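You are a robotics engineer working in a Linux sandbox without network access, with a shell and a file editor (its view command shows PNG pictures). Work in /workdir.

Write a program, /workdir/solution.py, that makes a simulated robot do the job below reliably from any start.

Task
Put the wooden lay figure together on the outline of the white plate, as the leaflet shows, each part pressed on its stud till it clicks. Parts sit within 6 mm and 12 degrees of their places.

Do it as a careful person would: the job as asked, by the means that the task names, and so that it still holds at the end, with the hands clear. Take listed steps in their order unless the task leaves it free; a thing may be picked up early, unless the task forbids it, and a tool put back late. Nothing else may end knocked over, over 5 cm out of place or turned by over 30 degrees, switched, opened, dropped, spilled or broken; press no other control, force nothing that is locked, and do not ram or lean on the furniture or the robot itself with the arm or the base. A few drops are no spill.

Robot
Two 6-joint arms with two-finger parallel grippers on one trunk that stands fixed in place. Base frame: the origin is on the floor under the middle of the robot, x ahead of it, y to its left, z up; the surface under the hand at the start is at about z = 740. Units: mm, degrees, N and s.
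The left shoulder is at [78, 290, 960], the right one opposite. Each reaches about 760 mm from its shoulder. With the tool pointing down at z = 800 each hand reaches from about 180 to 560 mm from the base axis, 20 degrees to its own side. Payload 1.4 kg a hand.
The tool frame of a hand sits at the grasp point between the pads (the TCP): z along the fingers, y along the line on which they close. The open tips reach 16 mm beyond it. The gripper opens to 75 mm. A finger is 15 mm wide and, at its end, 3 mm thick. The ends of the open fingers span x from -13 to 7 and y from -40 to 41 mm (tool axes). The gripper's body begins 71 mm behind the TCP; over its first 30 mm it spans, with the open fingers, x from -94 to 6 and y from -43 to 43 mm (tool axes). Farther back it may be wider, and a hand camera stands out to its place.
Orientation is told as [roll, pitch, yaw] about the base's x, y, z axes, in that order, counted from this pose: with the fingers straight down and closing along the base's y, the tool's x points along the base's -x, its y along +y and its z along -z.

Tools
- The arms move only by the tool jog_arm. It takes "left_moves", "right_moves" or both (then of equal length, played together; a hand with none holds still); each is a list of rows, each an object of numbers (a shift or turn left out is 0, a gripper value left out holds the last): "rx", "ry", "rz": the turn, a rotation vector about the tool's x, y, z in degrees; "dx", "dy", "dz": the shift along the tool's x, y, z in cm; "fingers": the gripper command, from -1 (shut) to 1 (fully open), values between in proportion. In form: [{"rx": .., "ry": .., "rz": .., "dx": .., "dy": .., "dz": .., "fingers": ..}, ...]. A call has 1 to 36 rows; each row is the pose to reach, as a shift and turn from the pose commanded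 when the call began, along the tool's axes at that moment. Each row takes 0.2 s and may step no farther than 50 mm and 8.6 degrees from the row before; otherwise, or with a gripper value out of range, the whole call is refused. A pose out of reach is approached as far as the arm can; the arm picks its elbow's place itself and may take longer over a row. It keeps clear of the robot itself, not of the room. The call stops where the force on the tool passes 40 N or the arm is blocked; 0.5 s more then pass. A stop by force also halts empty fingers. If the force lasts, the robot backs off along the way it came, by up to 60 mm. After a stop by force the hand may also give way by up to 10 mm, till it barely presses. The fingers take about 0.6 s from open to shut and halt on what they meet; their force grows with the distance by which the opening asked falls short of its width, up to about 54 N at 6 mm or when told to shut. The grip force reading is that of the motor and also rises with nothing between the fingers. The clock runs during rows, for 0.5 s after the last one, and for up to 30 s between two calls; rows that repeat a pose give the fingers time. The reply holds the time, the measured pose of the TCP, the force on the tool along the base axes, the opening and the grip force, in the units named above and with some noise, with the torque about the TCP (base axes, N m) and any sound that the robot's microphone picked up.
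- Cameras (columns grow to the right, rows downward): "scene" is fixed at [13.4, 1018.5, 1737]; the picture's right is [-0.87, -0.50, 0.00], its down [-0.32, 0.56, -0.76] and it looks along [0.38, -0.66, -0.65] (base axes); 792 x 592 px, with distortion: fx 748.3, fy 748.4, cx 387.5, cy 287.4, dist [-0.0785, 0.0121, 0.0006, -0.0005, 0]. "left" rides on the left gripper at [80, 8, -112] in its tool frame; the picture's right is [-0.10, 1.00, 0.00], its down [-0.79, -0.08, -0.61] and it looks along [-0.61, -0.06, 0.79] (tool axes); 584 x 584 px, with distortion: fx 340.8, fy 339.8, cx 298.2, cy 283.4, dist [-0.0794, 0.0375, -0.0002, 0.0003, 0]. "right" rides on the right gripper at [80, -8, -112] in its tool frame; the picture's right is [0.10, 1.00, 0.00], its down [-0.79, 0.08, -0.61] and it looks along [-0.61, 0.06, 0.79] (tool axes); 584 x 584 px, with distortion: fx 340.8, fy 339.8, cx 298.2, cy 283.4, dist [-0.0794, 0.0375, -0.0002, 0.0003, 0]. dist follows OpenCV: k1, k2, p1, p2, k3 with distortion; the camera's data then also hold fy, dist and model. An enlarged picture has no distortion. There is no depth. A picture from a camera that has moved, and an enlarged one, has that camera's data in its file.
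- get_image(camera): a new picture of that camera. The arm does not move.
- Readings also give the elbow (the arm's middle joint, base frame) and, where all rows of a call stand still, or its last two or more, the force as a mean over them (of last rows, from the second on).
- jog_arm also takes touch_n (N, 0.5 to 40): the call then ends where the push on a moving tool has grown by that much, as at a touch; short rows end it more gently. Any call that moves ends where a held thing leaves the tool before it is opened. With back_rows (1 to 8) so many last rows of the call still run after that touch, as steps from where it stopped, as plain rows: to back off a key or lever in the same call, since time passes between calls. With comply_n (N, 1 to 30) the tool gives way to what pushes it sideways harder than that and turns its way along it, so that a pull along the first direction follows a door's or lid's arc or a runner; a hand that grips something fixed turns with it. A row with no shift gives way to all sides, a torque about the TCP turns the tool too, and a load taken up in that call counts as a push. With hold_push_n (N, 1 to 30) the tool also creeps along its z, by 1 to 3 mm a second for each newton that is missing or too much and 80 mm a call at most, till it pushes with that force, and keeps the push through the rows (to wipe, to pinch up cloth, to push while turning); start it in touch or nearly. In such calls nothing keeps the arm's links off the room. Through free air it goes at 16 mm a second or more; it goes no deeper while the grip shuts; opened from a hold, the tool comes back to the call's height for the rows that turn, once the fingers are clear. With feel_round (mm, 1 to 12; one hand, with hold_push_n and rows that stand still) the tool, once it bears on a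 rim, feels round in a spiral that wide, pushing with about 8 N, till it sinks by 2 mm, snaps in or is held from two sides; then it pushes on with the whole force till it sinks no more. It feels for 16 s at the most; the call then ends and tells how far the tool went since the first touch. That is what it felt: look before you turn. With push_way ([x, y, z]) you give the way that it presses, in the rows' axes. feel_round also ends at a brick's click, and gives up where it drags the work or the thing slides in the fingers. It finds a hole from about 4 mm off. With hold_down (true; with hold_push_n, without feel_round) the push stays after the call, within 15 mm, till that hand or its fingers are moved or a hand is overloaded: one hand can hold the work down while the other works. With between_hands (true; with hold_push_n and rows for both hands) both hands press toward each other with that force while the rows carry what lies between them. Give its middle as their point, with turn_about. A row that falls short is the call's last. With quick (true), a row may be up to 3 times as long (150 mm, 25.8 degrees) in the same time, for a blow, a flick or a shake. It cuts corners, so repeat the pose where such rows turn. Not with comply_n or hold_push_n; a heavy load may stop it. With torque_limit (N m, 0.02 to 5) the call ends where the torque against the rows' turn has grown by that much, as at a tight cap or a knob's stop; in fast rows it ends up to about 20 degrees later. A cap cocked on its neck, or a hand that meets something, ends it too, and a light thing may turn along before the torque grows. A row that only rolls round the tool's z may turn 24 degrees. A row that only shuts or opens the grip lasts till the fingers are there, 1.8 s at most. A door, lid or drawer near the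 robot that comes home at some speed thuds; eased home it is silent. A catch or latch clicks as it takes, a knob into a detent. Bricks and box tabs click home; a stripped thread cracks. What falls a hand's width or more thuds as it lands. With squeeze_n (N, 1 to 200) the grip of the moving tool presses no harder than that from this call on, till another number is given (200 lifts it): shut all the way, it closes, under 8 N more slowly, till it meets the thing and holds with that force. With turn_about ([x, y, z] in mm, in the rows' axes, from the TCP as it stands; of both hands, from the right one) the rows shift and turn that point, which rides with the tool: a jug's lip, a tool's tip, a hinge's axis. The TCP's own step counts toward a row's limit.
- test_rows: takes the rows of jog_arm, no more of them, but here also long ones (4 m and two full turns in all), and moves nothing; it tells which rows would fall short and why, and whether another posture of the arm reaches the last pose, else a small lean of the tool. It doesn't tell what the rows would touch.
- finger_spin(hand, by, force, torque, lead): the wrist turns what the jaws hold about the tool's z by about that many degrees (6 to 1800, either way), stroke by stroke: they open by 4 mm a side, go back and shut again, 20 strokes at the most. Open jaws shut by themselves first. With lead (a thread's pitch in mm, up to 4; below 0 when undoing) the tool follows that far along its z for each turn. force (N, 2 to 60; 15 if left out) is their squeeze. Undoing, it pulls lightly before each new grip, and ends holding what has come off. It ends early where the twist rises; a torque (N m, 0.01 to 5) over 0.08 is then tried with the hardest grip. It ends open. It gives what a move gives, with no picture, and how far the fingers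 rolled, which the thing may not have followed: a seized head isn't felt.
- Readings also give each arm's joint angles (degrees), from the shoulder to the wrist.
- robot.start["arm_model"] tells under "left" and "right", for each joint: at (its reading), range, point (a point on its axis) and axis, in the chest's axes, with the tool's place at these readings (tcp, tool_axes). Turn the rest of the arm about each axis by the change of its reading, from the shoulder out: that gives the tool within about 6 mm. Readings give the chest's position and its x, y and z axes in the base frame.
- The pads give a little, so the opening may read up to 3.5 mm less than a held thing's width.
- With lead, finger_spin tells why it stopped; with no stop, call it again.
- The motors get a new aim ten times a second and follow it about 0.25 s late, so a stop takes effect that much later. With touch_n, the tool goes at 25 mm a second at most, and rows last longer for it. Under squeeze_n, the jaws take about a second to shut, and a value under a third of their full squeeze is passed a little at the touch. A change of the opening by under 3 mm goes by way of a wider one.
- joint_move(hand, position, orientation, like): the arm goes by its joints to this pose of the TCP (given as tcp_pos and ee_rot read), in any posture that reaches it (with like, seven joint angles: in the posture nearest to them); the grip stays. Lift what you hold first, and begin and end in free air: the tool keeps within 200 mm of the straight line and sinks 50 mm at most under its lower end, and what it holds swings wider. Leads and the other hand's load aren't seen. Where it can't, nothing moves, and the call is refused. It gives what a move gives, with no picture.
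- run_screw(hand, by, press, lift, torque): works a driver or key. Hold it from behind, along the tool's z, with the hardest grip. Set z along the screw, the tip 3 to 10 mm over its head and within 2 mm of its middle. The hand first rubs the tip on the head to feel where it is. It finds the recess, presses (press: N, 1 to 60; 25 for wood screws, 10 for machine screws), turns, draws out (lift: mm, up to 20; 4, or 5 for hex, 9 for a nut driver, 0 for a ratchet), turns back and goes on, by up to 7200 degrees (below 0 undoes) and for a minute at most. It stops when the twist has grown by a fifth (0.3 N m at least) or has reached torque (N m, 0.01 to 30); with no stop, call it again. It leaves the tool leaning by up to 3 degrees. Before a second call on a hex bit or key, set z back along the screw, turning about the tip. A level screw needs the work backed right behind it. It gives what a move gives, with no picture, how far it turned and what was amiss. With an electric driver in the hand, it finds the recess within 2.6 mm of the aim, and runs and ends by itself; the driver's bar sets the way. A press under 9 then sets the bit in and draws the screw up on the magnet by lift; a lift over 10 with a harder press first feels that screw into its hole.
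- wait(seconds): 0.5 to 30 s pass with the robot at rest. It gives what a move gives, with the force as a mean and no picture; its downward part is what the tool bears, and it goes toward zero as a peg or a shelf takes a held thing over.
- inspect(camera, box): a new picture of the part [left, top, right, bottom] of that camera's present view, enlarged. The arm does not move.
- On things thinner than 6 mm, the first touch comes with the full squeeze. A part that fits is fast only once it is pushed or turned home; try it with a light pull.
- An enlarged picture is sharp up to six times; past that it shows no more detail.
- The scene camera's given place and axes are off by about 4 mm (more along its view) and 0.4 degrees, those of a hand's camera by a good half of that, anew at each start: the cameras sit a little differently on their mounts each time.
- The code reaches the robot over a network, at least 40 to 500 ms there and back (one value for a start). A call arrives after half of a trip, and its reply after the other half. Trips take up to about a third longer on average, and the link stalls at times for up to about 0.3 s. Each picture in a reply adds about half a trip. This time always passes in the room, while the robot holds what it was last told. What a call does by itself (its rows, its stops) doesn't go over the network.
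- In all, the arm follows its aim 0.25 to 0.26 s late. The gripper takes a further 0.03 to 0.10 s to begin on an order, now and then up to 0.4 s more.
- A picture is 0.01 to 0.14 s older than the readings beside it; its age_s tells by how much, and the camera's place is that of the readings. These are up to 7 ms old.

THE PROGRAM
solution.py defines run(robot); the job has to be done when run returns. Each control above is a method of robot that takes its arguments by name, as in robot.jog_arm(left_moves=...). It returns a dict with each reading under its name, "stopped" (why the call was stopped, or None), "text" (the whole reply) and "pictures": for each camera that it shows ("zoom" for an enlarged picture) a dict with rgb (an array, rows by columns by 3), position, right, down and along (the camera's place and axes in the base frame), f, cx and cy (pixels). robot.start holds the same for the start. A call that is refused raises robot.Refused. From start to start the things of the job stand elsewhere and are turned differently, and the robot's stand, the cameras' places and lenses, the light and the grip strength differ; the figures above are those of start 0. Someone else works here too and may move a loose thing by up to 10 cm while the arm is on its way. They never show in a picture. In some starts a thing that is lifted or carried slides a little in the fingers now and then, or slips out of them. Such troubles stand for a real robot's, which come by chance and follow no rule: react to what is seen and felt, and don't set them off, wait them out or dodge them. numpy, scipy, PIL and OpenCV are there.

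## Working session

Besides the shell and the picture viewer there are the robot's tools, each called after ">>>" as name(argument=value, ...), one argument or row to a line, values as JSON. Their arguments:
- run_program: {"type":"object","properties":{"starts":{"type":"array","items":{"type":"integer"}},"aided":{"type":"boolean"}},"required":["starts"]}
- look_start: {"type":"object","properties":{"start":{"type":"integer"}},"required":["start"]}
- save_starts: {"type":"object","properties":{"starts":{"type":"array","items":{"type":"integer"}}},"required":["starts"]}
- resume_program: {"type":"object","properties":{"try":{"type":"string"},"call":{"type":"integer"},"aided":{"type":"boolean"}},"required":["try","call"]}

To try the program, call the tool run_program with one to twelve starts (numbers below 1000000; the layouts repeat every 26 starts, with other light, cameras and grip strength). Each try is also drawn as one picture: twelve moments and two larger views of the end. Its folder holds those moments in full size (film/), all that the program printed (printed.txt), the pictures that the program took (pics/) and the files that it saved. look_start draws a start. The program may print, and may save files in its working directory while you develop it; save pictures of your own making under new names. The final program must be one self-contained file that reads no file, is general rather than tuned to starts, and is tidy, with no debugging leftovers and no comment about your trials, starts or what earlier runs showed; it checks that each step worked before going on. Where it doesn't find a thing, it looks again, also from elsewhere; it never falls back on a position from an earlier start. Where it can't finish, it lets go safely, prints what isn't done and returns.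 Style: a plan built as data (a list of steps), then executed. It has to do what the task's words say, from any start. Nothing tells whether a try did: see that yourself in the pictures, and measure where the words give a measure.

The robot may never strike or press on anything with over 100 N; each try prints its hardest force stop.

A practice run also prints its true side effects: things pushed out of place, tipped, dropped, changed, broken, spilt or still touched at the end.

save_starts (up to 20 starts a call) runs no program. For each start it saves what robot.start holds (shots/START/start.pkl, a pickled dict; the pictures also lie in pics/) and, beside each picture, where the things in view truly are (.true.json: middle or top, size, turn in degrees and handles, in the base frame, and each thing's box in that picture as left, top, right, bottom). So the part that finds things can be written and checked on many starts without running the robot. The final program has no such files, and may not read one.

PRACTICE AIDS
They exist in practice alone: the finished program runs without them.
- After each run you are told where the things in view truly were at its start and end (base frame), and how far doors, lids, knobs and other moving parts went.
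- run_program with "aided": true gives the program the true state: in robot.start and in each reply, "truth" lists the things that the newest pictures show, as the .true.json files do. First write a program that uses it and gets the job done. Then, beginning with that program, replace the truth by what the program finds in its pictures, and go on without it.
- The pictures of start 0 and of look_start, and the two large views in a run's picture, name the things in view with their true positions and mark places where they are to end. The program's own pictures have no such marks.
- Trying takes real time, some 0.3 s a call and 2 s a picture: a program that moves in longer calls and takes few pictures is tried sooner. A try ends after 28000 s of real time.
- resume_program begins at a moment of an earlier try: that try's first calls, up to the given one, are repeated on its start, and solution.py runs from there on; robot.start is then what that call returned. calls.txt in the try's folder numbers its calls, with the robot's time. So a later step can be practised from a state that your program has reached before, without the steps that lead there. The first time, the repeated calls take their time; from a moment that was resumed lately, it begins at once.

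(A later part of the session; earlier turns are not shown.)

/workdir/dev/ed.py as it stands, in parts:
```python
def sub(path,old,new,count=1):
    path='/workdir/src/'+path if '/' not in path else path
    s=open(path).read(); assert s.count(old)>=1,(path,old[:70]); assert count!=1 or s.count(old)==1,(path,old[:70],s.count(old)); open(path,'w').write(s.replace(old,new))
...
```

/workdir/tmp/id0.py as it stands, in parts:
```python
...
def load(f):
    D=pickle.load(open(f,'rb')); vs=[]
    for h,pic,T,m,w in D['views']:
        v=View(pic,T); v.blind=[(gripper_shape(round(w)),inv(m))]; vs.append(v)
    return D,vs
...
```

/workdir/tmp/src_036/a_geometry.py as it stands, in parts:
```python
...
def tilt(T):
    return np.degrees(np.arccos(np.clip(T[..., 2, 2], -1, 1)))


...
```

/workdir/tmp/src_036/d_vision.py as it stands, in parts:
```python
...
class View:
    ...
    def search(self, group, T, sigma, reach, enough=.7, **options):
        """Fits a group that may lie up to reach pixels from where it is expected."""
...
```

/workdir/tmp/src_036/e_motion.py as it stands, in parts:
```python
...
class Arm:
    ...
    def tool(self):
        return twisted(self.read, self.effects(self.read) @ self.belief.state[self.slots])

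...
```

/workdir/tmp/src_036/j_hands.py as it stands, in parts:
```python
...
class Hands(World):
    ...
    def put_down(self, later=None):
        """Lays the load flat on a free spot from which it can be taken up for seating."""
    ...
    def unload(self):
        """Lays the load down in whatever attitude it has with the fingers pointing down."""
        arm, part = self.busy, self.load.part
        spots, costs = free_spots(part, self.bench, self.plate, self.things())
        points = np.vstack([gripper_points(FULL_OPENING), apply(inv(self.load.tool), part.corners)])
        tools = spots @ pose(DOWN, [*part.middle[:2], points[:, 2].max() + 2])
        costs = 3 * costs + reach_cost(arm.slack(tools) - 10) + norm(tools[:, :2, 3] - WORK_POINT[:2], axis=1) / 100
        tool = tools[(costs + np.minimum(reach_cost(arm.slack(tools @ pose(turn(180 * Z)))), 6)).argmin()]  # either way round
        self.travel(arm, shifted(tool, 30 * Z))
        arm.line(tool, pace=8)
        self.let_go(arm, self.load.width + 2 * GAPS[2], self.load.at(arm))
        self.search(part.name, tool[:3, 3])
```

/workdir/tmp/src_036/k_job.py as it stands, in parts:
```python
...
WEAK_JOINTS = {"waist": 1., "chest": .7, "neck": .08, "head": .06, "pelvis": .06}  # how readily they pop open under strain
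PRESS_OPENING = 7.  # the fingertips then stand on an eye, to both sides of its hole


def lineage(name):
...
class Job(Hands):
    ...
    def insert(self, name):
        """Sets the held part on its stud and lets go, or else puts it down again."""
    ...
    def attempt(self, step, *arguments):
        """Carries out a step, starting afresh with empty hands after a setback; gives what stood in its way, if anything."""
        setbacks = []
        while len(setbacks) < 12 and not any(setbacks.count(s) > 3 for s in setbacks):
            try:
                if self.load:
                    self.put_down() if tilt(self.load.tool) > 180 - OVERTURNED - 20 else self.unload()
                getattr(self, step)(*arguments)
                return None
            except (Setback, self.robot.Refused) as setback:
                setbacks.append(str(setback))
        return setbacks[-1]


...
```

```bash
cd /workdir; for p in "30 447" "32 470" "34 560" "37 500"; do set -- $p; echo "=== $1"; grep -n "inserted.*False" runs/037_start$1/log.txt | cut -d: -f1 | while read n; do sed -n "$((n-42)),$((n))p" runs/037_start$1/log.txt | grep -v "   sight . True" | cut -c1-165 | tail -32; done; done | head -120
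```

```text
=== 30
[408  628]    load True 0.77/374 [ 0.3 -0.1 -0.   0.1  0.1  0.2]
[408  628]      EYE [ 0.1 -0.7 12.2] turn [ 0.6 -0.5  0.2] F [-0.6  0.2  0.6] (np.True_, True)
[411  633]    load True 0.73/373 [ 0.9 -0.  -0.2 -0.   0.3 -0.1]
[411  633]      EYE [-0.8  0.2  9.6] turn [ 1.6 -0.3  0.2] F [ 0.  -0.4  0.9] (np.True_, True)
[413  636]    load True 0.76/371 [ 0.1  0.2 -0.1 -0.1  0.1 -0. ]
[413  636]      EYE [0.  1.3 8.6] turn [ 0.3  0.2 -0. ] F [-0.1 -0.2  0.7] (np.True_, True)
[415  640]    load True 0.75/370 [-0.5 -0.  -0.  -0.  -0.1  0. ]
[415  640]      EYE [-1.   0.6  9.5] turn [-0.2  0.1  0.1] F [-0.7 -0.8  1. ] (np.True_, True)
[417  643]    load True 0.77/371 [-0.1 -0.  -0.   0.  -0.   0. ]
[417  643]      EYE [0.1 0.2 9.6] turn [-0.3  0.2  0.1] F [-0.4  0.9  0.7] (np.True_, True)
[419  647]    load True 0.78/372 [-0.7 -0.   0.   0.1 -0.1  0.1]
[419  647]      EYE [0.1 0.2 1.9] turn [-1.   0.1  0.1] F [0.  1.1 0.7] (np.True_, True)
[420  648]    grip 32.3 -> 32.7 [-0.3 -1.2  0.9] aim [ 0.   0.3  0.1  0.2  0.9 -1.7]
[422  650]    placed pale thigh True 0.60/416 [-0.2 -0.9 -0.2] off [0.6 0.1]
[422  650]  inserted pale thigh True open 1 of 7
   !! call 428 t 655.1 ['heard: snap']
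[430  662]    placed pale thigh True 0.67/370 [ 0.   0.4 -0.2] off [0.1 0.1]
[430  662]  pressed pale thigh right style 1 new limit 16 heard snap open 0 steps ['0.0 7.8/5.8/6.1']
[430  662] STEP 10 assemble ['dark shin']
[430  662]  plan dark shin right at [ 592. -530.  750.] tilt 0 tip [ 1.8  0.5 11.9] lean 30 w 16.0 open 32.0 cost 3.8 slack 19 direct
[432  665]    refit dark shin 0.66/331 [ 1.4 -0.   0.1  0.6  1.2 -0.3]
[437  670]    grip 0.0 -> 14.6 [-1.6  0.5  1. ] aim [ 0.2 -0.2  0.3  0.4  1.6 -0.6]
[439  673]    load True 0.88/165 [-0.5 -0.6 13.3  1.8  0.4  1.7]
[439  673]  insert dark shin right slack -0
[439  673]    seating [ inf  0.   2.  21.1]
[439  674]    spot cost 2.5 [ 434. -598.  740.]
[441  681]    load True 0.85/164 [ 0.1  0.1  0.1 -0.   0.  -0. ]
[443  683]    grip 25.1 -> 24.9 [-2.6  1.2  0.2] aim [-0.3 -0.   0.1  0.8  0.2 -2.5]
[445  685]    refit dark shin 0.65/367 [-0.3  0.1 -0.2 -1.  -3.9  0.8]
[447  689]    placed dark thigh True 0.78/372 [0.2 0.2 0.2] off [0.8 0.9]
[447  689]  figure: unseen [] off [0.3 0.3 0.3 0.5 0.4 0.8 0.1]
[447  689]  inserted dark shin False open 0 of 7
=== 32
[421  669]    load True 0.64/192 [-0.2  0.6  0.  -1.6  0.1 -0.5]
[421  670]      EYE [-0.3 -1.2  1.5] turn [-0.2  0.3  0.3] F [-0.8 -0.2  2.3] (np.True_, True)
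[422  671]    grip 24.2 -> 23.7 [-1.7  0.9  0.4] aim [-0.2 -0.1 -0.3  0.2 -0.4 -1.4]
[424  674]    placed wooden neck True 0.66/303 [-1.1  0.  -0.3] off [0.4 0.6]
[424  674]  inserted wooden neck True open 2 of 4
   !! call 430 t 670.2 ['heard: snap']
[432  686]    placed wooden neck True 0.69/291 [-0.1  0.3 -0. ] off [0.4 0.7]
[432  686]  pressed wooden neck left style 1 new limit 16 heard snap open 1 steps ['2.2 6.3/3.3/3.1']
[442  700]    placed wooden chest True 0.66/555 [ 0.3  0.5 -0.1] off [0.6 0.4]
[442  700]  pressed wooden chest left style 1 again limit 9 heard - open 1 steps ['0.8 6.6/4.5/4.5', '2.0/0.4/8.3', '2.0/0.3/10.1']
   !! call 448 t 702.0 ['heard: snap']
[450  714]    placed wooden waist True 0.64/244 [ 0.1 -0.1  0. ] off [0.3 0.7]
[450  714]  pressed wooden waist right style 1 again limit 9 heard snap open 0 steps ['0.5 6.7/4.6/4.6']
[452  715]    placed wooden pelvis True 0.63/492 [-0.   0.1 -0. ] off [0.4 0.3]
[452  715]    placed wooden waist True 0.75/243 [-0.5  0.1 -0.1] off [0.3 0.2]
[455  720]    placed wooden chest True 0.68/562 [ 0.1 -0.5 -0.1] off [0.2 0.5]
[455  720]    placed wooden neck True 0.76/270 [ 0.6 -0.2  0.1] off [0.3 0.1]
[455  720]  figure: unseen [] off [0.4 0.3 0.2 0.3]
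[455  720] STEP 7 assemble ['wooden head']
[455  721]  plan wooden head left at [579. 441. 742.] tilt 1 tip [31.2 -0.   3.9] lean -10 w 29.8 open 45.8 cost 0.5 slack 8 direct
[457  725]    refit wooden head 0.80/253 [-0.9 -0.1 -0.1 -0.  -0.3 -0.3]
[460  728]    grip 0.0 -> 28.0 [2.9 0.6 1.3] aim [-0.1 -0.2  0.   1.4  0.6  0.2]
[462  730]    load True 0.78/202 [-8.  -1.3 -1.  -1.4  0.1  2.3]
[462  730]  insert wooden head left slack 3
[462  730]    seating [ inf -4.   2.  34.5]
[462  732]    spot cost 9.8 [438.  94. 758.]
[464  739]    load True 0.63/206 [-0.1  0.3 -0.8 -0.6  0.4 -0.7]
[466  742]    grip 38.5 -> 38.0 [ 0.1 -0.1  0.8] aim [-0.1  0.2  0.1 -0.9 -0.8 -1.1]
[468  743]    refit wooden head 0.71/238 [-1.  -0.2  4.1 -2.1  4.   1.4]
[470  746]    placed wooden neck True 0.81/266 [-0.1 -0.   0. ] off [0.2 0.2]
[470  746]  figure: unseen [] off [0.4 0.3 0.2 0.2]
[470  746]  inserted wooden head False open 0 of 4
=== 34
[526  763]    grip 28.4 -> 28.9 [-1.8 -0.1  0.2] aim [-0.2 -0.2  0.2  1.1 -0.6 -1.3]
[528  765]    placed pale shin True 0.81/410 [ 0.   0.3 -0.2] off [0.7 0.4]
[528  765]  inserted pale shin True open 1 of 9
   !! call 532 t 746.0 ['heard: snap']
[534  773]    placed pale shin True 0.70/372 [ 0.1 -0.1 -0.1] off [0.6 0.3]
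[534  773]  pressed pale shin right style 1 new limit 16 heard snap open 0 steps ['-0.2 6.0/3.8/7.7']
[534  773] STEP 12 assemble ['dark foot']
[534  773]  plan dark foot right at [ 339. -547.  742.] tilt 1 tip [26.6 -0.   3. ] lean -0 w 17.9 open 33.9 cost 0.1 slack 47 direct
[536  777]    refit dark foot 0.75/250 [ 0.4 -0.1  0.3 -1.1  2.3 -0.7]
[539  780]    grip 0.0 -> 16.4 [-1.1  0.7  0.2] aim [-0.  -0.1 -0.2  0.5  0.5  0.1]
[541  781]    load True 0.74/147 [ 3.8 -0.8 -1.5 -0.9  0.7  2.5]
[541  781]  insert dark foot right slack 23
[541  782]    seating [ 1.   0.   3.5 26.9]
[543  788]    load True 0.62/147 [ 0.5 -0.2 -0.1 -0.1  0.1 -0.3]
[543  788]    placed dark shin False 0.00/0 [0. 0. 0.] off [0.3 0.1]
[543  788]    seating [ 1.   0.   3.5 26.9]
[545  790]    load True 0.66/147 [ 0.3 -0.1 -0.1  0.   0.2  0. ]
[545  790]      EYE [ 0.2 -0.3  9.2] turn [ 0.1 -0.1  0.2] F [-0.3 -0.3  0.8] (np.True_, True)
[547  794]    load True 0.62/146 [-0.3 -0.  -0.1  0.2  0.   0.2]
[547  794]      EYE [ 0.9  0.3 11.3] turn [-0.2 -0.2  0.2] F [-0.8 -0.2  0.4] (np.True_, True)
[549  798]    load True 0.63/148 [-0.1 -0.   0.1 -0.1 -0.  -0.1]
[549  798]      EYE [-0.2  0.   8.2] turn [-0.3 -0.2  0.2] F [-1.5 -0.9  0.2] (np.True_, True)
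[551  800]    load True 0.70/147 [ 0.2 -0.3 -0.1  0.4  0.1  0.4]
[551  801]      EYE [ 0.3 -0.4  5.4] turn [ 0.  -0.4  0.1] F [-1.4  0.7 -0.2] (np.True_, True)
[552  801]    seating [ inf  0.   2.  22.9]
[552  802]    spot cost 7.4 [ 346. -212.  749.]
[554  807]    load True 0.70/147 [-0.1  0.8  0.1 -0.7 -0.2 -0.6]
[556  812]    grip 26.9 -> 27.3 [-0.3  0.2  0.9] aim [ 0.   0.1 -0.2  0.9 -0.6 -0.4]
[558  814]    refit dark foot 0.83/250 [ 0.3  0.   0.2 -0.2  0.3  1.5]
[560  816]    placed dark shin True 0.87/379 [ 0.1  0.1 -0.1] off [0.3 0.2]
[560  816]  figure: unseen [] off [0.2 0.3 1.2 1.4 0.6 0.2 0.4 0.3 0.6]
[560  816]  inserted dark foot False open 0 of 9
=== 37
[463  772]    placed pale thigh False 0.75/68 [0. 0. 0.] off [0.3 0.1]
[463  772]    seating [ 1.  0.  2. 28.]
[465  775]    load True 0.80/343 [-0.1 -0.1  0.   0.1 -0.1  0.1]
[465  775]      EYE [-0.3  1.3 11.7] turn [-0.5  0.3  0.4] F [-0.2  0.2  0.1] (np.True_, True)
[468  782]    load True 0.83/353 [-0.8  0.1  0.1 -0.  -0.1  0. ]
[468  782]      EYE [-1.4  0.7  9.4] turn [-1.4  0.3  0.4] F [-0.6  0.7  0.2] (np.True_, True)
[470  786]    load True 0.84/355 [-0.1  0.1  0.  -0.   0.   0. ]
[470  786]      EYE [-1.6  0.2  8.4] turn [-0.5 -0.4  0.3] F [-1.4 -1.2  0.2] (np.True_, True)
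[472  791]    load True 0.84/356 [-0.3 -0.   0.   0.  -0.  -0. ]
[472  791]      EYE [0.4 0.2 9.3] turn [-0.7 -0.3  0.3] F [-1.3 -0.3  0.5] (np.True_, True)
[474  795]    load True 0.83/355 [-0.  -0.1 -0.   0.   0.   0.1]
[474  795]      EYE [ 0.4 -0.2  2.2] turn [-0.7 -0.4  0.2] F [-1.8 -1.   1.4] (np.True_, True)
[475  797]    grip 28.0 -> 28.0 [-1.8  0.   0.8] aim [ 0.1 -0.3  0.2  0.1  0.2 -1.1]
[477  799]    placed pale shin True 0.66/402 [ 0.  -0.3  0.3] off [0.4 0.4]
[477  799]  inserted pale shin True open 1 of 9
   !! call 482 t 916.9 ['heard: snap']
[484  811]    placed pale shin True 0.85/367 [ 0.1 -0.  -0.2] off [0.3 0.5]
[484  811]  pressed pale shin right style 1 new limit 16 heard snap open 0 steps ['-0.1 6.2/3.2/6.7']
[484  811] STEP 12 assemble ['dark foot']
[484  811]  plan dark foot right at [ 352. -584.  741.] tilt 1 tip [26.6 -0.   3. ] lean -0 w 17.9 open 33.9 cost 0.1 slack 45 direct
```

```bash
cd /workdir; python - <<'E'
import sys; sys.path.insert(0,'dev')
from ed import *
sub('k_job.py','''        while len(setbacks) < 12 and not any(setbacks.count(s) > 3 for s in setbacks):
            try:
                if self.load:
                    self.put_down() if tilt(self.load.tool) > 180 - OVERTURNED - 20 else self.unload()
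                getattr(self, step)(*arguments)
                return None
            except (Setback, self.robot.Refused) as setback:
                setbacks.append(str(setback))
''','''        while len(setbacks) < 20 and not any(setbacks.count(s) > 5 for s in setbacks):
            try:
                self.free_hands()
                getattr(self, step)(*arguments)
                return None
            except (Setback, self.robot.Refused, *FAILED_RECKONING) as setback:
                setbacks.append(str(setback))
''')
sub('k_job.py','''PRESS_OPENING = 7.  # the fingertips then stand on an eye, to both sides of its hole
''','''PRESS_OPENING = 7.  # the fingertips then stand on an eye, to both sides of its hole
FAILED_RECKONING = ValueError, IndexError, cv2.error  # what a fit or a plan with nothing to go by ends in
''')
sub('j_hands.py','''        self.search(part.name, tool[:3, 3])
''','''        self.search(part.name, tool[:3, 3])

    def free_hands(self):
        """Lays down what is still held, flat if it is held from above."""
        if self.load and tilt(self.load.tool) > 180 - OVERTURNED - 20:
            with suppress(Setback):
                self.put_down()
        if self.load:
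            self.unload()
''')
E
cat dev/load.py; head -20 dev/aid.py
```

```text
import glob,os
os.environ.setdefault('OMP_NUM_THREADS','1'); os.environ.setdefault('OPENBLAS_NUM_THREADS','1')
for _f in sorted(glob.glob('/workdir/src/*.py')): exec(compile(open(_f).read(),_f,'exec'))
import pickle,time
def overlay(view,items,scale=1.0,crop=None):
    im=cv2.resize(view.rgb[:,:,::-1],None,fx=scale,fy=scale,interpolation=cv2.INTER_CUBIC if scale>1 else cv2.INTER_AREA)
    for group,T,*o in items:
        c=view.outline(group,T,o[0] if o else ())
        for u,k in zip((view.project(apply(T,c.points))+.5)*scale-.5,c.kinds):
            cv2.circle(im,(int(u[0]*16),int(u[1]*16)),10,[(0,255,0),(255,0,0),(0,0,255),(255,0,255)][int(k)],-1,cv2.LINE_AA,4)
    return im
def montage(ims,cols,path,size=None):
    size=size or ims[0].shape[1::-1]
    ims=[cv2.resize(i,size,interpolation=cv2.INTER_AREA) for i in ims]
    while len(ims)%cols: ims.append(np.zeros_like(ims[0]))
    cv2.imwrite(path,np.vstack([np.hstack(ims[i:i+cols]) for i in range(0,len(ims),cols)]))
I4=np.eye(4)
from load import *
np.set_printoptions(linewidth=200,suppress=True,precision=1)
def truth_pose(t):
    name={'red handbag':'red bag'}.get(t['name'],t['name']); p=PARTS[name]
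    c=p.corners@p.seat[:3,:3].T; mid=(c.min(0)+c.max(0))/2
    R=turn(Z*t['yaw']); return name,pose(R@p.seat[:3,:3],np.array(t['centre'])-R@mid)
def truths(r): return {{'red handbag':'red bag'}.get(t['name'],t['name']):t for t in r.get('truth',[])}
class Spy:
    "wraps the robot: logs stops and sounds, keeps the truth and the last picture"
    def __init__(s,robot): s.r=robot; s.start=robot.start; s.Refused=robot.Refused; s.truth=truths(robot.start); s.n=0; s.t=robot.start.get('t',0)
    def __getattr__(s,k):
        f=getattr(s.r,k)
        def call(**a):
            try: r=f(**a)
            except s.Refused as e: print('   !! call',s.n,'REFUSED',e); raise
            s.n+=1; s.last=r; s.t=r.get('t',s.t)
            s.fresh=truths(r); s.truth.update(s.fresh)
            odd=[l for l in r['text'].split('\n') if l.startswith(('heard','stopped')) or 'reach' in l]
            if odd: print('   !! call',s.n,'t',s.t,[o[:400] for o in odd])
            return r
```

```bash
cd /workdir; echo "import load; load.FAILED_RECKONING=()" >> dev/drive.py; python dev/mock.py 2:7 | cut -c1-300; cat solution.py
```

```text
2 7 calls 824 cpu 42 mem 236 downs 11 ['turn pale forearm -14.0'] []
import sys; sys.path.insert(0,'/workdir/dev')
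from drive import *
def run(robot): drive(robot,cap=75)
```

>>> run_program(
  starts=[64,65,66,67,68,69,70,71,72,73],
)

```text
start 64: the program ran to its end; ended at 1340 s after 804 calls; force stops 0; side effects: none; picture: runs/039_start64/film.png
truly, at the start (base frame, mm): wooden pelvis middle [634.0, -349.0, 759.0], turned -146.0 degrees; wooden waist middle [292.0, -418.0, 758.0], turned -103.0 degrees; wooden chest middle [615.0, 307.0, 760.0], turned 98.0 degrees; wooden neck middle [371.0, 17.0, 757.0], turned 30.0 degrees; wooden head middle [406.0, 311.0, 760.0], turned 178.0 degrees; pale thigh middle [499.0, 274.0, 759.0], turned -28.0 degrees; pale shin middle [276.0, 72.0, 749.0], turned 100.0 degrees; pale foot middle [526.0, 484.0, 748.0], turned 48.0 degrees; pale upper arm middle [409.0, 486.0, 749.0], turned 10.0 degrees; pale forearm middle [268.0, -264.0, 748.0], turned 79.0 degrees; pale hand middle [352.0, 145.0, 757.0], turned -180.0 degrees; dark thigh middle [352.0, -165.0, 759.0], turned 162.0 degrees; dark shin middle [352.0, -284.0, 758.0], turned -173.0 degrees; dark foot middle [360.0, -45.0, 757.0], turned 164.0 degrees; dark upper arm middle [352.0, -105.0, 758.0], turned 141.0 degrees; dark forearm middle [443.0, -380.0, 757.0], turned 176.0 degrees
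truly, at the end (base frame, mm): wooden pelvis middle [529.0, 6.0, 768.0], turned -89.0 degrees; wooden waist middle [530.0, 52.0, 768.0], turned -91.0 degrees; wooden chest middle [531.0, 102.0, 769.0], turned -89.0 degrees; wooden neck middle [529.0, 149.0, 766.0], turned -89.0 degrees; wooden head middle [526.0, 183.0, 769.0], turned -89.0 degrees; pale thigh middle [505.0, -62.0, 768.0], turned -90.0 degrees; pale shin middle [497.0, -144.0, 767.0], turned -89.0 degrees; pale foot middle [490.0, -200.0, 766.0], turned -90.0 degrees; pale upper arm middle [474.0, 90.0, 767.0], turned -90.0 degrees; pale forearm middle [458.0, 38.0, 766.0], turned -89.0 degrees; pale hand middle [461.0, -10.0, 766.0], turned -90.0 degrees; dark thigh middle [560.0, -60.0, 768.0], turned -89.0 degrees; dark shin middle [569.0, -139.0, 767.0], turned -89.0 degrees; dark foot middle [570.0, -195.0, 766.0], turned -88.0 degrees; dark upper arm middle [589.0, 93.0, 767.0], turned -89.0 degrees; dark forearm middle [600.0, 44.0, 766.0], turned -89.0 degrees
step 25 placed 18 open 0 snaps 18 pops 0 off 1.7 mm 3.1 deg calls 804 real 1342 cpu 125 mem 273

start 65: the program ran to its end; ended at 1815 s after 992 calls; force stops 0; side effects: none; picture: runs/039_start65/film.png
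truly, at the start (base frame, mm): wooden pelvis middle [605.0, -428.0, 759.0], turned -39.0 degrees; wooden waist middle [700.0, -372.0, 749.0], turned -62.0 degrees; wooden chest middle [612.0, 310.0, 760.0], turned -179.0 degrees; wooden neck middle [684.0, 447.0, 749.0], turned -141.0 degrees; wooden head middle [497.0, 451.0, 755.0], turned 31.0 degrees; pale thigh middle [402.0, 206.0, 759.0], turned -171.0 degrees; pale shin middle [402.0, 86.0, 758.0], turned -177.0 degrees; pale foot middle [752.0, 298.0, 748.0], turned -116.0 degrees; pale upper arm middle [402.0, 265.0, 758.0], turned -144.0 degrees; pale forearm middle [357.0, 18.0, 757.0], turned 150.0 degrees; pale hand middle [402.0, 145.0, 757.0], turned 180.0 degrees; dark thigh middle [377.0, -122.0, 759.0], turned -156.0 degrees; dark shin middle [402.0, -284.0, 758.0], turned -173.0 degrees; dark foot middle [410.0, -45.0, 757.0], turned 164.0 degrees; dark upper arm middle [599.0, -332.0, 758.0], turned 115.0 degrees; dark forearm middle [356.0, -376.0, 757.0], turned -21.0 degrees
truly, at the end (base frame, mm): wooden pelvis middle [575.0, 7.0, 768.0], turned -89.0 degrees; wooden waist middle [575.0, 52.0, 768.0], turned -90.0 degrees; wooden chest middle [576.0, 102.0, 769.0], turned -89.0 degrees; wooden neck middle [574.0, 149.0, 766.0], turned -86.0 degrees; wooden head middle [570.0, 184.0, 769.0], turned -89.0 degrees; pale thigh middle [553.0, -62.0, 768.0], turned -88.0 degrees; pale shin middle [546.0, -143.0, 767.0], turned -89.0 degrees; pale foot middle [539.0, -200.0, 766.0], turned -89.0 degrees; pale upper arm middle [520.0, 90.0, 767.0], turned -89.0 degrees; pale forearm middle [505.0, 38.0, 766.0], turned -90.0 degrees; pale hand middle [508.0, -10.0, 766.0], turned -88.0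 degrees; dark thigh middle [608.0, -59.0, 768.0], turned -89.0 degrees; dark shin middle [618.0, -138.0, 767.0], turned -88.0 degrees; dark foot middle [619.0, -194.0, 766.0], turned -89.0 degrees; dark upper arm middle [634.0, 94.0, 767.0], turned -89.0 degrees; dark forearm middle [646.0, 44.0, 766.0], turned -89.0 degrees
step 25 placed 18 open 0 snaps 22 pops 4 off 0.9 mm 3.0 deg calls 992 real 1838 cpu 185 mem 280 | 626 the pale foot doesn't show in the hand

start 66: the program ran to its end; ended at 1415 s after 938 calls; force stops 0; side effects: none; picture: runs/039_start66/film.png
truly, at the start (base frame, mm): wooden pelvis middle [639.0, -366.0, 759.0], turned 101.0 degrees; wooden waist middle [740.0, -353.0, 755.0], turned 76.0 degrees; wooden chest middle [730.0, 255.0, 760.0], turned 95.0 degrees; wooden neck middle [371.0, 126.0, 748.0], turned 66.0 degrees; wooden head middle [499.0, 359.0, 760.0], turned -92.0 degrees; pale thigh middle [606.0, 445.0, 750.0], turned 122.0 degrees; pale shin middle [452.0, 36.0, 758.0], turned -177.0 degrees; pale foot middle [447.0, 385.0, 757.0], turned -76.0 degrees; pale upper arm middle [379.0, 271.0, 754.0], turned -29.0 degrees; pale forearm middle [387.0, -70.0, 756.0], turned 127.0 degrees; pale hand middle [452.0, 95.0, 757.0], turned 180.0 degrees; dark thigh middle [452.0, -216.0, 759.0], turned 162.0 degrees; dark shin middle [439.0, -326.0, 758.0], turned -65.0 degrees; dark foot middle [460.0, -95.0, 757.0], turned 164.0 degrees; dark upper arm middle [452.0, -155.0, 758.0], turned 141.0 degrees; dark forearm middle [419.0, -428.0, 757.0], turned 151.0 degrees
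truly, at the end (base frame, mm): wooden pelvis middle [629.0, -47.0, 768.0], turned -89.0 degrees; wooden waist middle [629.0, -1.0, 768.0], turned -89.0 degrees; wooden chest middle [630.0, 49.0, 769.0], turned -90.0 degrees; wooden neck middle [629.0, 96.0, 766.0], turned -89.0 degrees; wooden head middle [625.0, 131.0, 769.0], turned -88.0 degrees; pale thigh middle [605.0, -115.0, 768.0], turned -90.0 degrees; pale shin middle [598.0, -197.0, 767.0], turned -89.0 degrees; pale foot middle [591.0, -253.0, 766.0], turned -89.0 degrees; pale upper arm middle [573.0, 37.0, 767.0], turned -89.0 degrees; pale forearm middle [558.0, -15.0, 766.0], turned -89.0 degrees; pale hand middle [561.0, -63.0, 766.0], turned -88.0 degrees; dark thigh middle [661.0, -112.0, 768.0], turned -88.0 degrees; dark shin middle [670.0, -192.0, 767.0], turned -90.0 degrees; dark foot middle [670.0, -247.0, 766.0], turned -88.0 degrees; dark upper arm middle [688.0, 40.0, 767.0], turned -89.0 degrees; dark forearm middle [700.0, -10.0, 766.0], turned -88.0 degrees
step 25 placed 18 open 0 snaps 19 pops 1 off 1.3 mm 2.2 deg calls 938 real 1487 cpu 147 mem 337

start 67: the program ran to its end; ended at 1503 s after 966 calls; force stops 0; side effects: none; picture: runs/039_start67/film.png
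truly, at the start (base frame, mm): wooden pelvis middle [540.0, -354.0, 759.0], turned -80.0 degrees; wooden waist middle [643.0, -472.0, 758.0], turned 5.0 degrees; wooden chest middle [700.0, 311.0, 760.0], turned -22.0 degrees; wooden neck middle [529.0, 303.0, 757.0], turned -140.0 degrees; wooden head middle [588.0, 358.0, 760.0], turned -95.0 degrees; pale thigh middle [452.0, 156.0, 759.0], turned -171.0 degrees; pale shin middle [370.0, 322.0, 748.0], turned 92.0 degrees; pale foot middle [370.0, 217.0, 748.0], turned 136.0 degrees; pale upper arm middle [542.0, 230.0, 758.0], turned -78.0 degrees; pale forearm middle [469.0, -28.0, 757.0], turned -4.0 degrees; pale hand middle [366.0, 120.0, 748.0], turned -75.0 degrees; dark thigh middle [452.0, -216.0, 759.0], turned 162.0 degrees; dark shin middle [415.0, -491.0, 758.0], turned -85.0 degrees; dark foot middle [361.0, -371.0, 748.0], turned 47.0 degrees; dark upper arm middle [452.0, -155.0, 758.0], turned 141.0 degrees; dark forearm middle [702.0, -375.0, 757.0], turned -31.0 degrees
truly, at the end (base frame, mm): wooden pelvis middle [630.0, -45.0, 768.0], turned -89.0 degrees; wooden waist middle [630.0, 0.0, 767.0], turned -88.0 degrees; wooden chest middle [630.0, 50.0, 769.0], turned -89.0 degrees; wooden neck middle [629.0, 97.0, 766.0], turned -89.0 degrees; wooden head middle [625.0, 132.0, 769.0], turned -88.0 degrees; pale thigh middle [607.0, -114.0, 768.0], turned -89.0 degrees; pale shin middle [600.0, -195.0, 767.0], turned -89.0 degrees; pale foot middle [592.0, -251.0, 766.0], turned -90.0 degrees; pale upper arm middle [574.0, 38.0, 767.0], turned -88.0 degrees; pale forearm middle [559.0, -14.0, 766.0], turned -89.0 degrees; pale hand middle [562.0, -62.0, 766.0], turned -88.0 degrees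; dark thigh middle [662.0, -111.0, 768.0], turned -89.0 degrees; dark shin middle [672.0, -191.0, 767.0], turned -89.0 degrees; dark foot middle [672.0, -247.0, 766.0], turned -89.0 degrees; dark upper arm middle [688.0, 42.0, 767.0], turned -89.0 degrees; dark forearm middle [700.0, -8.0, 766.0], turned -88.0 degrees
step 25 placed 18 open 0 snaps 20 pops 2 off 1.2 mm 1.7 deg calls 966 real 1557 cpu 121 mem 289 | 286 the wooden chest slipped out of the fingers | 404 the left arm was stopped on its way | 408 the wooden head slipped out of the fingers

start 68: the program ran to its end; ended at 1452 s after 937 calls; force stops 0; side effects: none; picture: runs/039_start68/film.png
truly, at the start (base frame, mm): wooden pelvis middle [643.0, -381.0, 757.0], turned 80.0 degrees; wooden waist middle [371.0, -451.0, 758.0], turned 169.0 degrees; wooden chest middle [662.0, 288.0, 755.0], turned 93.0 degrees; wooden neck middle [429.0, 383.0, 757.0], turned -75.0 degrees; wooden head middle [514.0, 420.0, 760.0], turned 120.0 degrees; pale shin middle [352.0, 86.0, 758.0], turned -176.0 degrees; pale foot middle [469.0, 320.0, 757.0], turned 128.0 degrees; pale upper arm middle [364.0, 242.0, 758.0], turned 94.0 degrees; pale forearm middle [267.0, 62.0, 748.0], turned 76.0 degrees; pale hand middle [352.0, 145.0, 757.0], turned -180.0 degrees; dark thigh middle [352.0, -165.0, 759.0], turned 162.0 degrees; dark shin middle [352.0, -284.0, 758.0], turned -173.0 degrees; dark foot middle [394.0, 7.0, 757.0], turned -65.0 degrees; dark upper arm middle [352.0, -105.0, 758.0], turned 141.0 degrees; dark forearm middle [437.0, -378.0, 757.0], turned 68.0 degrees; dark hand middle [451.0, -291.0, 757.0], turned -61.0 degrees
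truly, at the end (base frame, mm): wooden pelvis middle [530.0, 7.0, 768.0], turned -90.0 degrees; wooden waist middle [530.0, 53.0, 768.0], turned -87.0 degrees; wooden chest middle [531.0, 103.0, 769.0], turned -90.0 degrees; wooden neck middle [529.0, 150.0, 766.0], turned -87.0 degrees; wooden head middle [526.0, 185.0, 769.0], turned -90.0 degrees; pale thigh middle [508.0, -61.0, 768.0], turned -88.0 degrees; pale shin middle [501.0, -143.0, 767.0], turned -89.0 degrees; pale foot middle [493.0, -199.0, 766.0], turned -89.0 degrees; pale upper arm middle [475.0, 91.0, 767.0], turned -89.0 degrees; pale forearm middle [460.0, 39.0, 766.0], turned -89.0 degrees; pale hand middle [463.0, -9.0, 766.0], turned -88.0 degrees; dark thigh middle [563.0, -59.0, 768.0], turned -89.0 degrees; dark shin middle [572.0, -138.0, 767.0], turned -90.0 degrees; dark foot middle [572.0, -194.0, 766.0], turned -87.0 degrees; dark upper arm middle [589.0, 94.0, 767.0], turned -88.0 degrees; dark forearm middle [601.0, 45.0, 766.0], turned -89.0 degrees
step 25 placed 18 open 0 snaps 18 pops 0 off 1.3 mm 1.8 deg calls 937 real 1465 cpu 121 mem 265 | 273 the left arm was stopped on its way | 278 the wooden chest slipped out of the fingers | 528 the right arm was stopped on its way | 532 the pale shin slipped out of the fingers

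start 69: the program ran to its end; ended at 3722 s after 2797 calls; force stops 0; side effects: none; picture: runs/039_start69/film.png
truly, at the start (base frame, mm): wooden pelvis middle [695.0, -349.0, 759.0], turned -75.0 degrees; wooden waist middle [398.0, -366.0, 758.0], turned -132.0 degrees; wooden chest middle [687.0, 305.0, 760.0], turned -151.0 degrees; wooden neck middle [489.0, 189.0, 757.0], turned -133.0 degrees; wooden head middle [461.0, 415.0, 760.0], turned -8.0 degrees; pale thigh middle [641.0, 454.0, 754.0], turned -160.0 degrees; pale shin middle [452.0, 86.0, 758.0], turned -177.0 degrees; pale foot middle [456.0, 352.0, 757.0], turned -131.0 degrees; pale upper arm middle [452.0, 265.0, 758.0], turned -144.0 degrees; pale forearm middle [452.0, 25.0, 757.0], turned 176.0 degrees; pale hand middle [452.0, 145.0, 757.0], turned -180.0 degrees; dark thigh middle [452.0, -166.0, 759.0], turned 162.0 degrees; dark shin middle [562.0, -313.0, 758.0], turned -18.0 degrees; dark foot middle [425.0, -20.0, 757.0], turned 171.0 degrees; dark upper arm middle [452.0, -105.0, 758.0], turned 141.0 degrees; dark forearm middle [483.0, -430.0, 757.0], turned -72.0 degrees
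truly, at the end (base frame, mm): wooden pelvis middle [626.0, 0.0, 768.0], turned -91.0 degrees; wooden waist middle [628.0, 46.0, 768.0], turned -92.0 degrees; wooden chest middle [632.0, 95.0, 769.0], turned -93.0 degrees; wooden neck middle [634.0, 142.0, 766.0], turned -92.0 degrees; wooden head middle [463.0, 416.0, 760.0], turned -8.0 degrees; pale thigh middle [641.0, 455.0, 750.0], turned -162.0 degrees; pale shin middle [491.0, -541.0, 749.0], turned 71.0 degrees; pale foot middle [458.0, 354.0, 757.0], turned -131.0 degrees; pale upper arm middle [453.0, 267.0, 758.0], turned -144.0 degrees; pale forearm middle [560.0, 342.0, 757.0], turned 86.0 degrees; pale hand middle [420.0, 486.0, 748.0], turned -67.0 degrees; dark thigh middle [425.0, -561.0, 750.0], turned -131.0 degrees; dark shin middle [563.0, -312.0, 758.0], turned -18.0 degrees; dark foot middle [478.0, -333.0, 757.0], turned 97.0 degrees; dark upper arm middle [440.0, 550.0, 749.0], turned 96.0 degrees; dark forearm middle [484.0, -428.0, 757.0], turned -72.0 degrees
step 6 placed 4 open 1 snaps 31 pops 28 off 3.2 mm 2.3 deg calls 2797 real 3383 cpu 126 mem 290 | 109 the right arm was stopped on its way | 113 the dark foot slipped out of the fingers | 196 the right arm was stopped on its way | 201 the wooden pelvis slipped out of the fingers | 840 a joint that popped open doesn't click again | 1225 a joint that popped open doesn't click again | 1620 a joint that popped open doesn't click again | 2007 a joint that popped open doesn't click again

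start 70: the program ran to its end; ended at 1259 s after 814 calls; force stops 0; side effects: none; picture: runs/039_start70/film.png
truly, at the start (base frame, mm): wooden pelvis middle [500.0, -291.0, 759.0], turned -148.0 degrees; wooden waist middle [512.0, -210.0, 758.0], turned -177.0 degrees; wooden chest middle [703.0, 400.0, 757.0], turned 94.0 degrees; wooden neck middle [426.0, 497.0, 757.0], turned 0.0 degrees; wooden head middle [524.0, 487.0, 760.0], turned 18.0 degrees; pale thigh middle [346.0, 330.0, 759.0], turned 91.0 degrees; pale shin middle [327.0, 180.0, 753.0], turned 80.0 degrees; pale foot middle [649.0, 500.0, 757.0], turned -143.0 degrees; pale upper arm middle [418.0, 414.0, 758.0], turned -126.0 degrees; pale forearm middle [402.0, 125.0, 757.0], turned 176.0 degrees; pale hand middle [402.0, 245.0, 757.0], turned -180.0 degrees; dark thigh middle [402.0, -65.0, 759.0], turned 162.0 degrees; dark shin middle [675.0, -246.0, 758.0], turned -109.0 degrees; dark foot middle [331.0, 24.0, 748.0], turned 104.0 degrees; dark upper arm middle [418.0, -162.0, 758.0], turned 125.0 degrees; dark forearm middle [331.0, -215.0, 754.0], turned 73.0 degrees
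truly, at the end (base frame, mm): wooden pelvis middle [577.0, 97.0, 768.0], turned -91.0 degrees; wooden waist middle [578.0, 143.0, 768.0], turned -90.0 degrees; wooden chest middle [580.0, 193.0, 769.0], turned -92.0 degrees; wooden neck middle [581.0, 240.0, 766.0], turned -90.0 degrees; wooden head middle [578.0, 275.0, 769.0], turned -90.0 degrees; pale thigh middle [552.0, 30.0, 768.0], turned -91.0 degrees; pale shin middle [542.0, -52.0, 767.0], turned -91.0 degrees; pale foot middle [533.0, -108.0, 766.0], turned -90.0 degrees; pale upper arm middle [524.0, 183.0, 767.0], turned -90.0 degrees; pale forearm middle [507.0, 131.0, 766.0], turned -92.0 degrees; pale hand middle [509.0, 83.0, 766.0], turned -90.0 degrees; dark thigh middle [607.0, 31.0, 768.0], turned -91.0 degrees; dark shin middle [614.0, -49.0, 767.0], turned -91.0 degrees; dark foot middle [613.0, -105.0, 766.0], turned -91.0 degrees; dark upper arm middle [638.0, 182.0, 767.0], turned -91.0 degrees; dark forearm middle [649.0, 132.0, 766.0], turned -90.0 degrees
step 25 placed 18 open 0 snaps 19 pops 1 off 1.1 mm 2.4 deg calls 814 real 1329 cpu 96 mem 292

start 71: the program ran to its end; ended at 1263 s after 846 calls; force stops 0; side effects: none; picture: runs/039_start71/film.png
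truly, at the start (base frame, mm): wooden pelvis middle [666.0, -227.0, 759.0], turned -12.0 degrees; wooden waist middle [429.0, -303.0, 758.0], turned -9.0 degrees; wooden chest middle [569.0, 605.0, 751.0], turned 110.0 degrees; wooden neck middle [397.0, 181.0, 757.0], turned -54.0 degrees; wooden head middle [403.0, 483.0, 760.0], turned -88.0 degrees; pale thigh middle [402.0, 306.0, 759.0], turned -171.0 degrees; pale shin middle [566.0, 455.0, 758.0], turned 144.0 degrees; pale foot middle [760.0, 402.0, 748.0], turned -62.0 degrees; pale upper arm middle [326.0, 439.0, 749.0], turned -53.0 degrees; pale forearm middle [321.0, -81.0, 748.0], turned -82.0 degrees; pale hand middle [309.0, 322.0, 748.0], turned 91.0 degrees; dark thigh middle [402.0, -65.0, 759.0], turned 162.0 degrees; dark shin middle [402.0, -184.0, 758.0], turned -173.0 degrees; dark foot middle [389.0, 68.0, 757.0], turned 174.0 degrees; dark upper arm middle [402.0, -5.0, 758.0], turned 141.0 degrees; dark forearm middle [546.0, -375.0, 753.0], turned 123.0 degrees
truly, at the end (base frame, mm): wooden pelvis middle [576.0, 104.0, 768.0], turned -90.0 degrees; wooden waist middle [577.0, 150.0, 768.0], turned -89.0 degrees; wooden chest middle [578.0, 200.0, 769.0], turned -89.0 degrees; wooden neck middle [576.0, 247.0, 766.0], turned -88.0 degrees; wooden head middle [573.0, 281.0, 769.0], turned -90.0 degrees; pale thigh middle [553.0, 36.0, 768.0], turned -89.0 degrees; pale shin middle [544.0, -46.0, 767.0], turned -90.0 degrees; pale foot middle [537.0, -102.0, 766.0], turned -89.0 degrees; pale upper arm middle [521.0, 188.0, 767.0], turned -89.0 degrees; pale forearm middle [506.0, 136.0, 766.0], turned -90.0 degrees; pale hand middle [508.0, 88.0, 766.0], turned -89.0 degrees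; dark thigh middle [608.0, 38.0, 768.0], turned -90.0 degrees; dark shin middle [617.0, -42.0, 767.0], turned -89.0 degrees; dark foot middle [617.0, -98.0, 766.0], turned -91.0 degrees; dark upper arm middle [636.0, 190.0, 767.0], turned -89.0 degrees; dark forearm middle [647.0, 141.0, 766.0], turned -89.0 degrees
step 25 placed 18 open 0 snaps 18 pops 0 off 1.2 mm 2.0 deg calls 846 real 1283 cpu 116 mem 282

start 72: the program ran to its end; ended at 1567 s after 954 calls; force stops 0; side effects: none; picture: runs/039_start72/film.png
truly, at the start (base frame, mm): wooden pelvis middle [562.0, -325.0, 759.0], turned -90.0 degrees; wooden waist middle [386.0, -502.0, 749.0], turned -98.0 degrees; wooden chest middle [591.0, 295.0, 760.0], turned 71.0 degrees; wooden neck middle [558.0, 455.0, 748.0], turned 18.0 degrees; wooden head middle [486.0, 403.0, 760.0], turned -11.0 degrees; pale thigh middle [283.0, 385.0, 756.0], turned 81.0 degrees; pale shin middle [352.0, 86.0, 758.0], turned -176.0 degrees; pale foot middle [414.0, 334.0, 757.0], turned -79.0 degrees; pale upper arm middle [340.0, 228.0, 758.0], turned -156.0 degrees; pale forearm middle [347.0, 13.0, 757.0], turned 20.0 degrees; pale hand middle [352.0, 145.0, 757.0], turned -180.0 degrees; dark thigh middle [462.0, -310.0, 759.0], turned -21.0 degrees; dark shin middle [754.0, -272.0, 749.0], turned 72.0 degrees; dark foot middle [360.0, -45.0, 757.0], turned 164.0 degrees; dark upper arm middle [352.0, -105.0, 758.0], turned 141.0 degrees; dark forearm middle [354.0, -302.0, 757.0], turned 135.0 degrees
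truly, at the end (base frame, mm): wooden pelvis middle [529.0, 7.0, 768.0], turned -90.0 degrees; wooden waist middle [529.0, 53.0, 768.0], turned -88.0 degrees; wooden chest middle [530.0, 103.0, 769.0], turned -90.0 degrees; wooden neck middle [529.0, 150.0, 766.0], turned -87.0 degrees; wooden head middle [525.0, 184.0, 769.0], turned -90.0 degrees; pale thigh middle [506.0, -61.0, 768.0], turned -89.0 degrees; pale shin middle [498.0, -143.0, 767.0], turned -89.0 degrees; pale foot middle [491.0, -199.0, 766.0], turned -89.0 degrees; pale upper arm middle [474.0, 91.0, 767.0], turned -89.0 degrees; pale forearm middle [459.0, 39.0, 766.0], turned -90.0 degrees; pale hand middle [461.0, -9.0, 766.0], turned -89.0 degrees; dark thigh middle [561.0, -59.0, 768.0], turned -89.0 degrees; dark shin middle [570.0, -138.0, 767.0], turned -89.0 degrees; dark foot middle [570.0, -194.0, 766.0], turned -88.0 degrees; dark upper arm middle [589.0, 93.0, 767.0], turned -89.0 degrees; dark forearm middle [600.0, 44.0, 766.0], turned -89.0 degrees
step 25 placed 18 open 0 snaps 19 pops 1 off 1.5 mm 2.4 deg calls 954 real 1623 cpu 154 mem 287 | 179 the right arm was stopped on its way | 183 the wooden pelvis slipped out of the fingers | 432 the pale thigh slipped out of the fingers | 500 the right arm was stopped on its way | 504 the dark shin slipped out of the fingers

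start 73: the program ran to its end; ended at 1378 s after 859 calls; force stops 0; side effects: none; picture: runs/039_start73/film.png
truly, at the start (base frame, mm): wooden pelvis middle [613.0, -265.0, 759.0], turned 107.0 degrees; wooden waist middle [553.0, -380.0, 752.0], turned -76.0 degrees; wooden chest middle [614.0, 473.0, 760.0], turned -88.0 degrees; wooden neck middle [431.0, 441.0, 757.0], turned 178.0 degrees; wooden head middle [535.0, 562.0, 751.0], turned -151.0 degrees; pale thigh middle [386.0, 319.0, 759.0], turned 115.0 degrees; pale shin middle [346.0, 479.0, 758.0], turned -32.0 degrees; pale foot middle [434.0, 509.0, 757.0], turned -47.0 degrees; pale upper arm middle [485.0, 384.0, 758.0], turned 92.0 degrees; pale forearm middle [568.0, 370.0, 757.0], turned 47.0 degrees; pale hand middle [402.0, 245.0, 757.0], turned -180.0 degrees; dark thigh middle [402.0, -65.0, 759.0], turned 162.0 degrees; dark shin middle [405.0, -346.0, 758.0], turned -13.0 degrees; dark foot middle [349.0, 72.0, 757.0], turned -36.0 degrees; dark upper arm middle [402.0, -5.0, 758.0], turned 141.0 degrees; dark forearm middle [386.0, -238.0, 757.0], turned 121.0 degrees
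truly, at the end (base frame, mm): wooden pelvis middle [579.0, 101.0, 768.0], turned -90.0 degrees; wooden waist middle [580.0, 147.0, 768.0], turned -88.0 degrees; wooden chest middle [580.0, 197.0, 769.0], turned -89.0 degrees; wooden neck middle [579.0, 244.0, 766.0], turned -88.0 degrees; wooden head middle [575.0, 278.0, 769.0], turned -88.0 degrees; pale thigh middle [556.0, 33.0, 768.0], turned -89.0 degrees; pale shin middle [549.0, -49.0, 767.0], turned -88.0 degrees; pale foot middle [542.0, -105.0, 766.0], turned -88.0 degrees; pale upper arm middle [524.0, 185.0, 767.0], turned -89.0 degrees; pale forearm middle [509.0, 132.0, 766.0], turned -89.0 degrees; pale hand middle [512.0, 84.0, 766.0], turned -88.0 degrees; dark thigh middle [612.0, 35.0, 768.0], turned -89.0 degrees; dark shin middle [621.0, -44.0, 767.0], turned -90.0 degrees; dark foot middle [621.0, -100.0, 766.0], turned -89.0 degrees; dark upper arm middle [638.0, 188.0, 767.0], turned -89.0 degrees; dark forearm middle [650.0, 138.0, 766.0], turned -89.0 degrees
step 25 placed 18 open 0 snaps 19 pops 1 off 0.9 mm 1.4 deg calls 859 real 1437 cpu 141 mem 252
```

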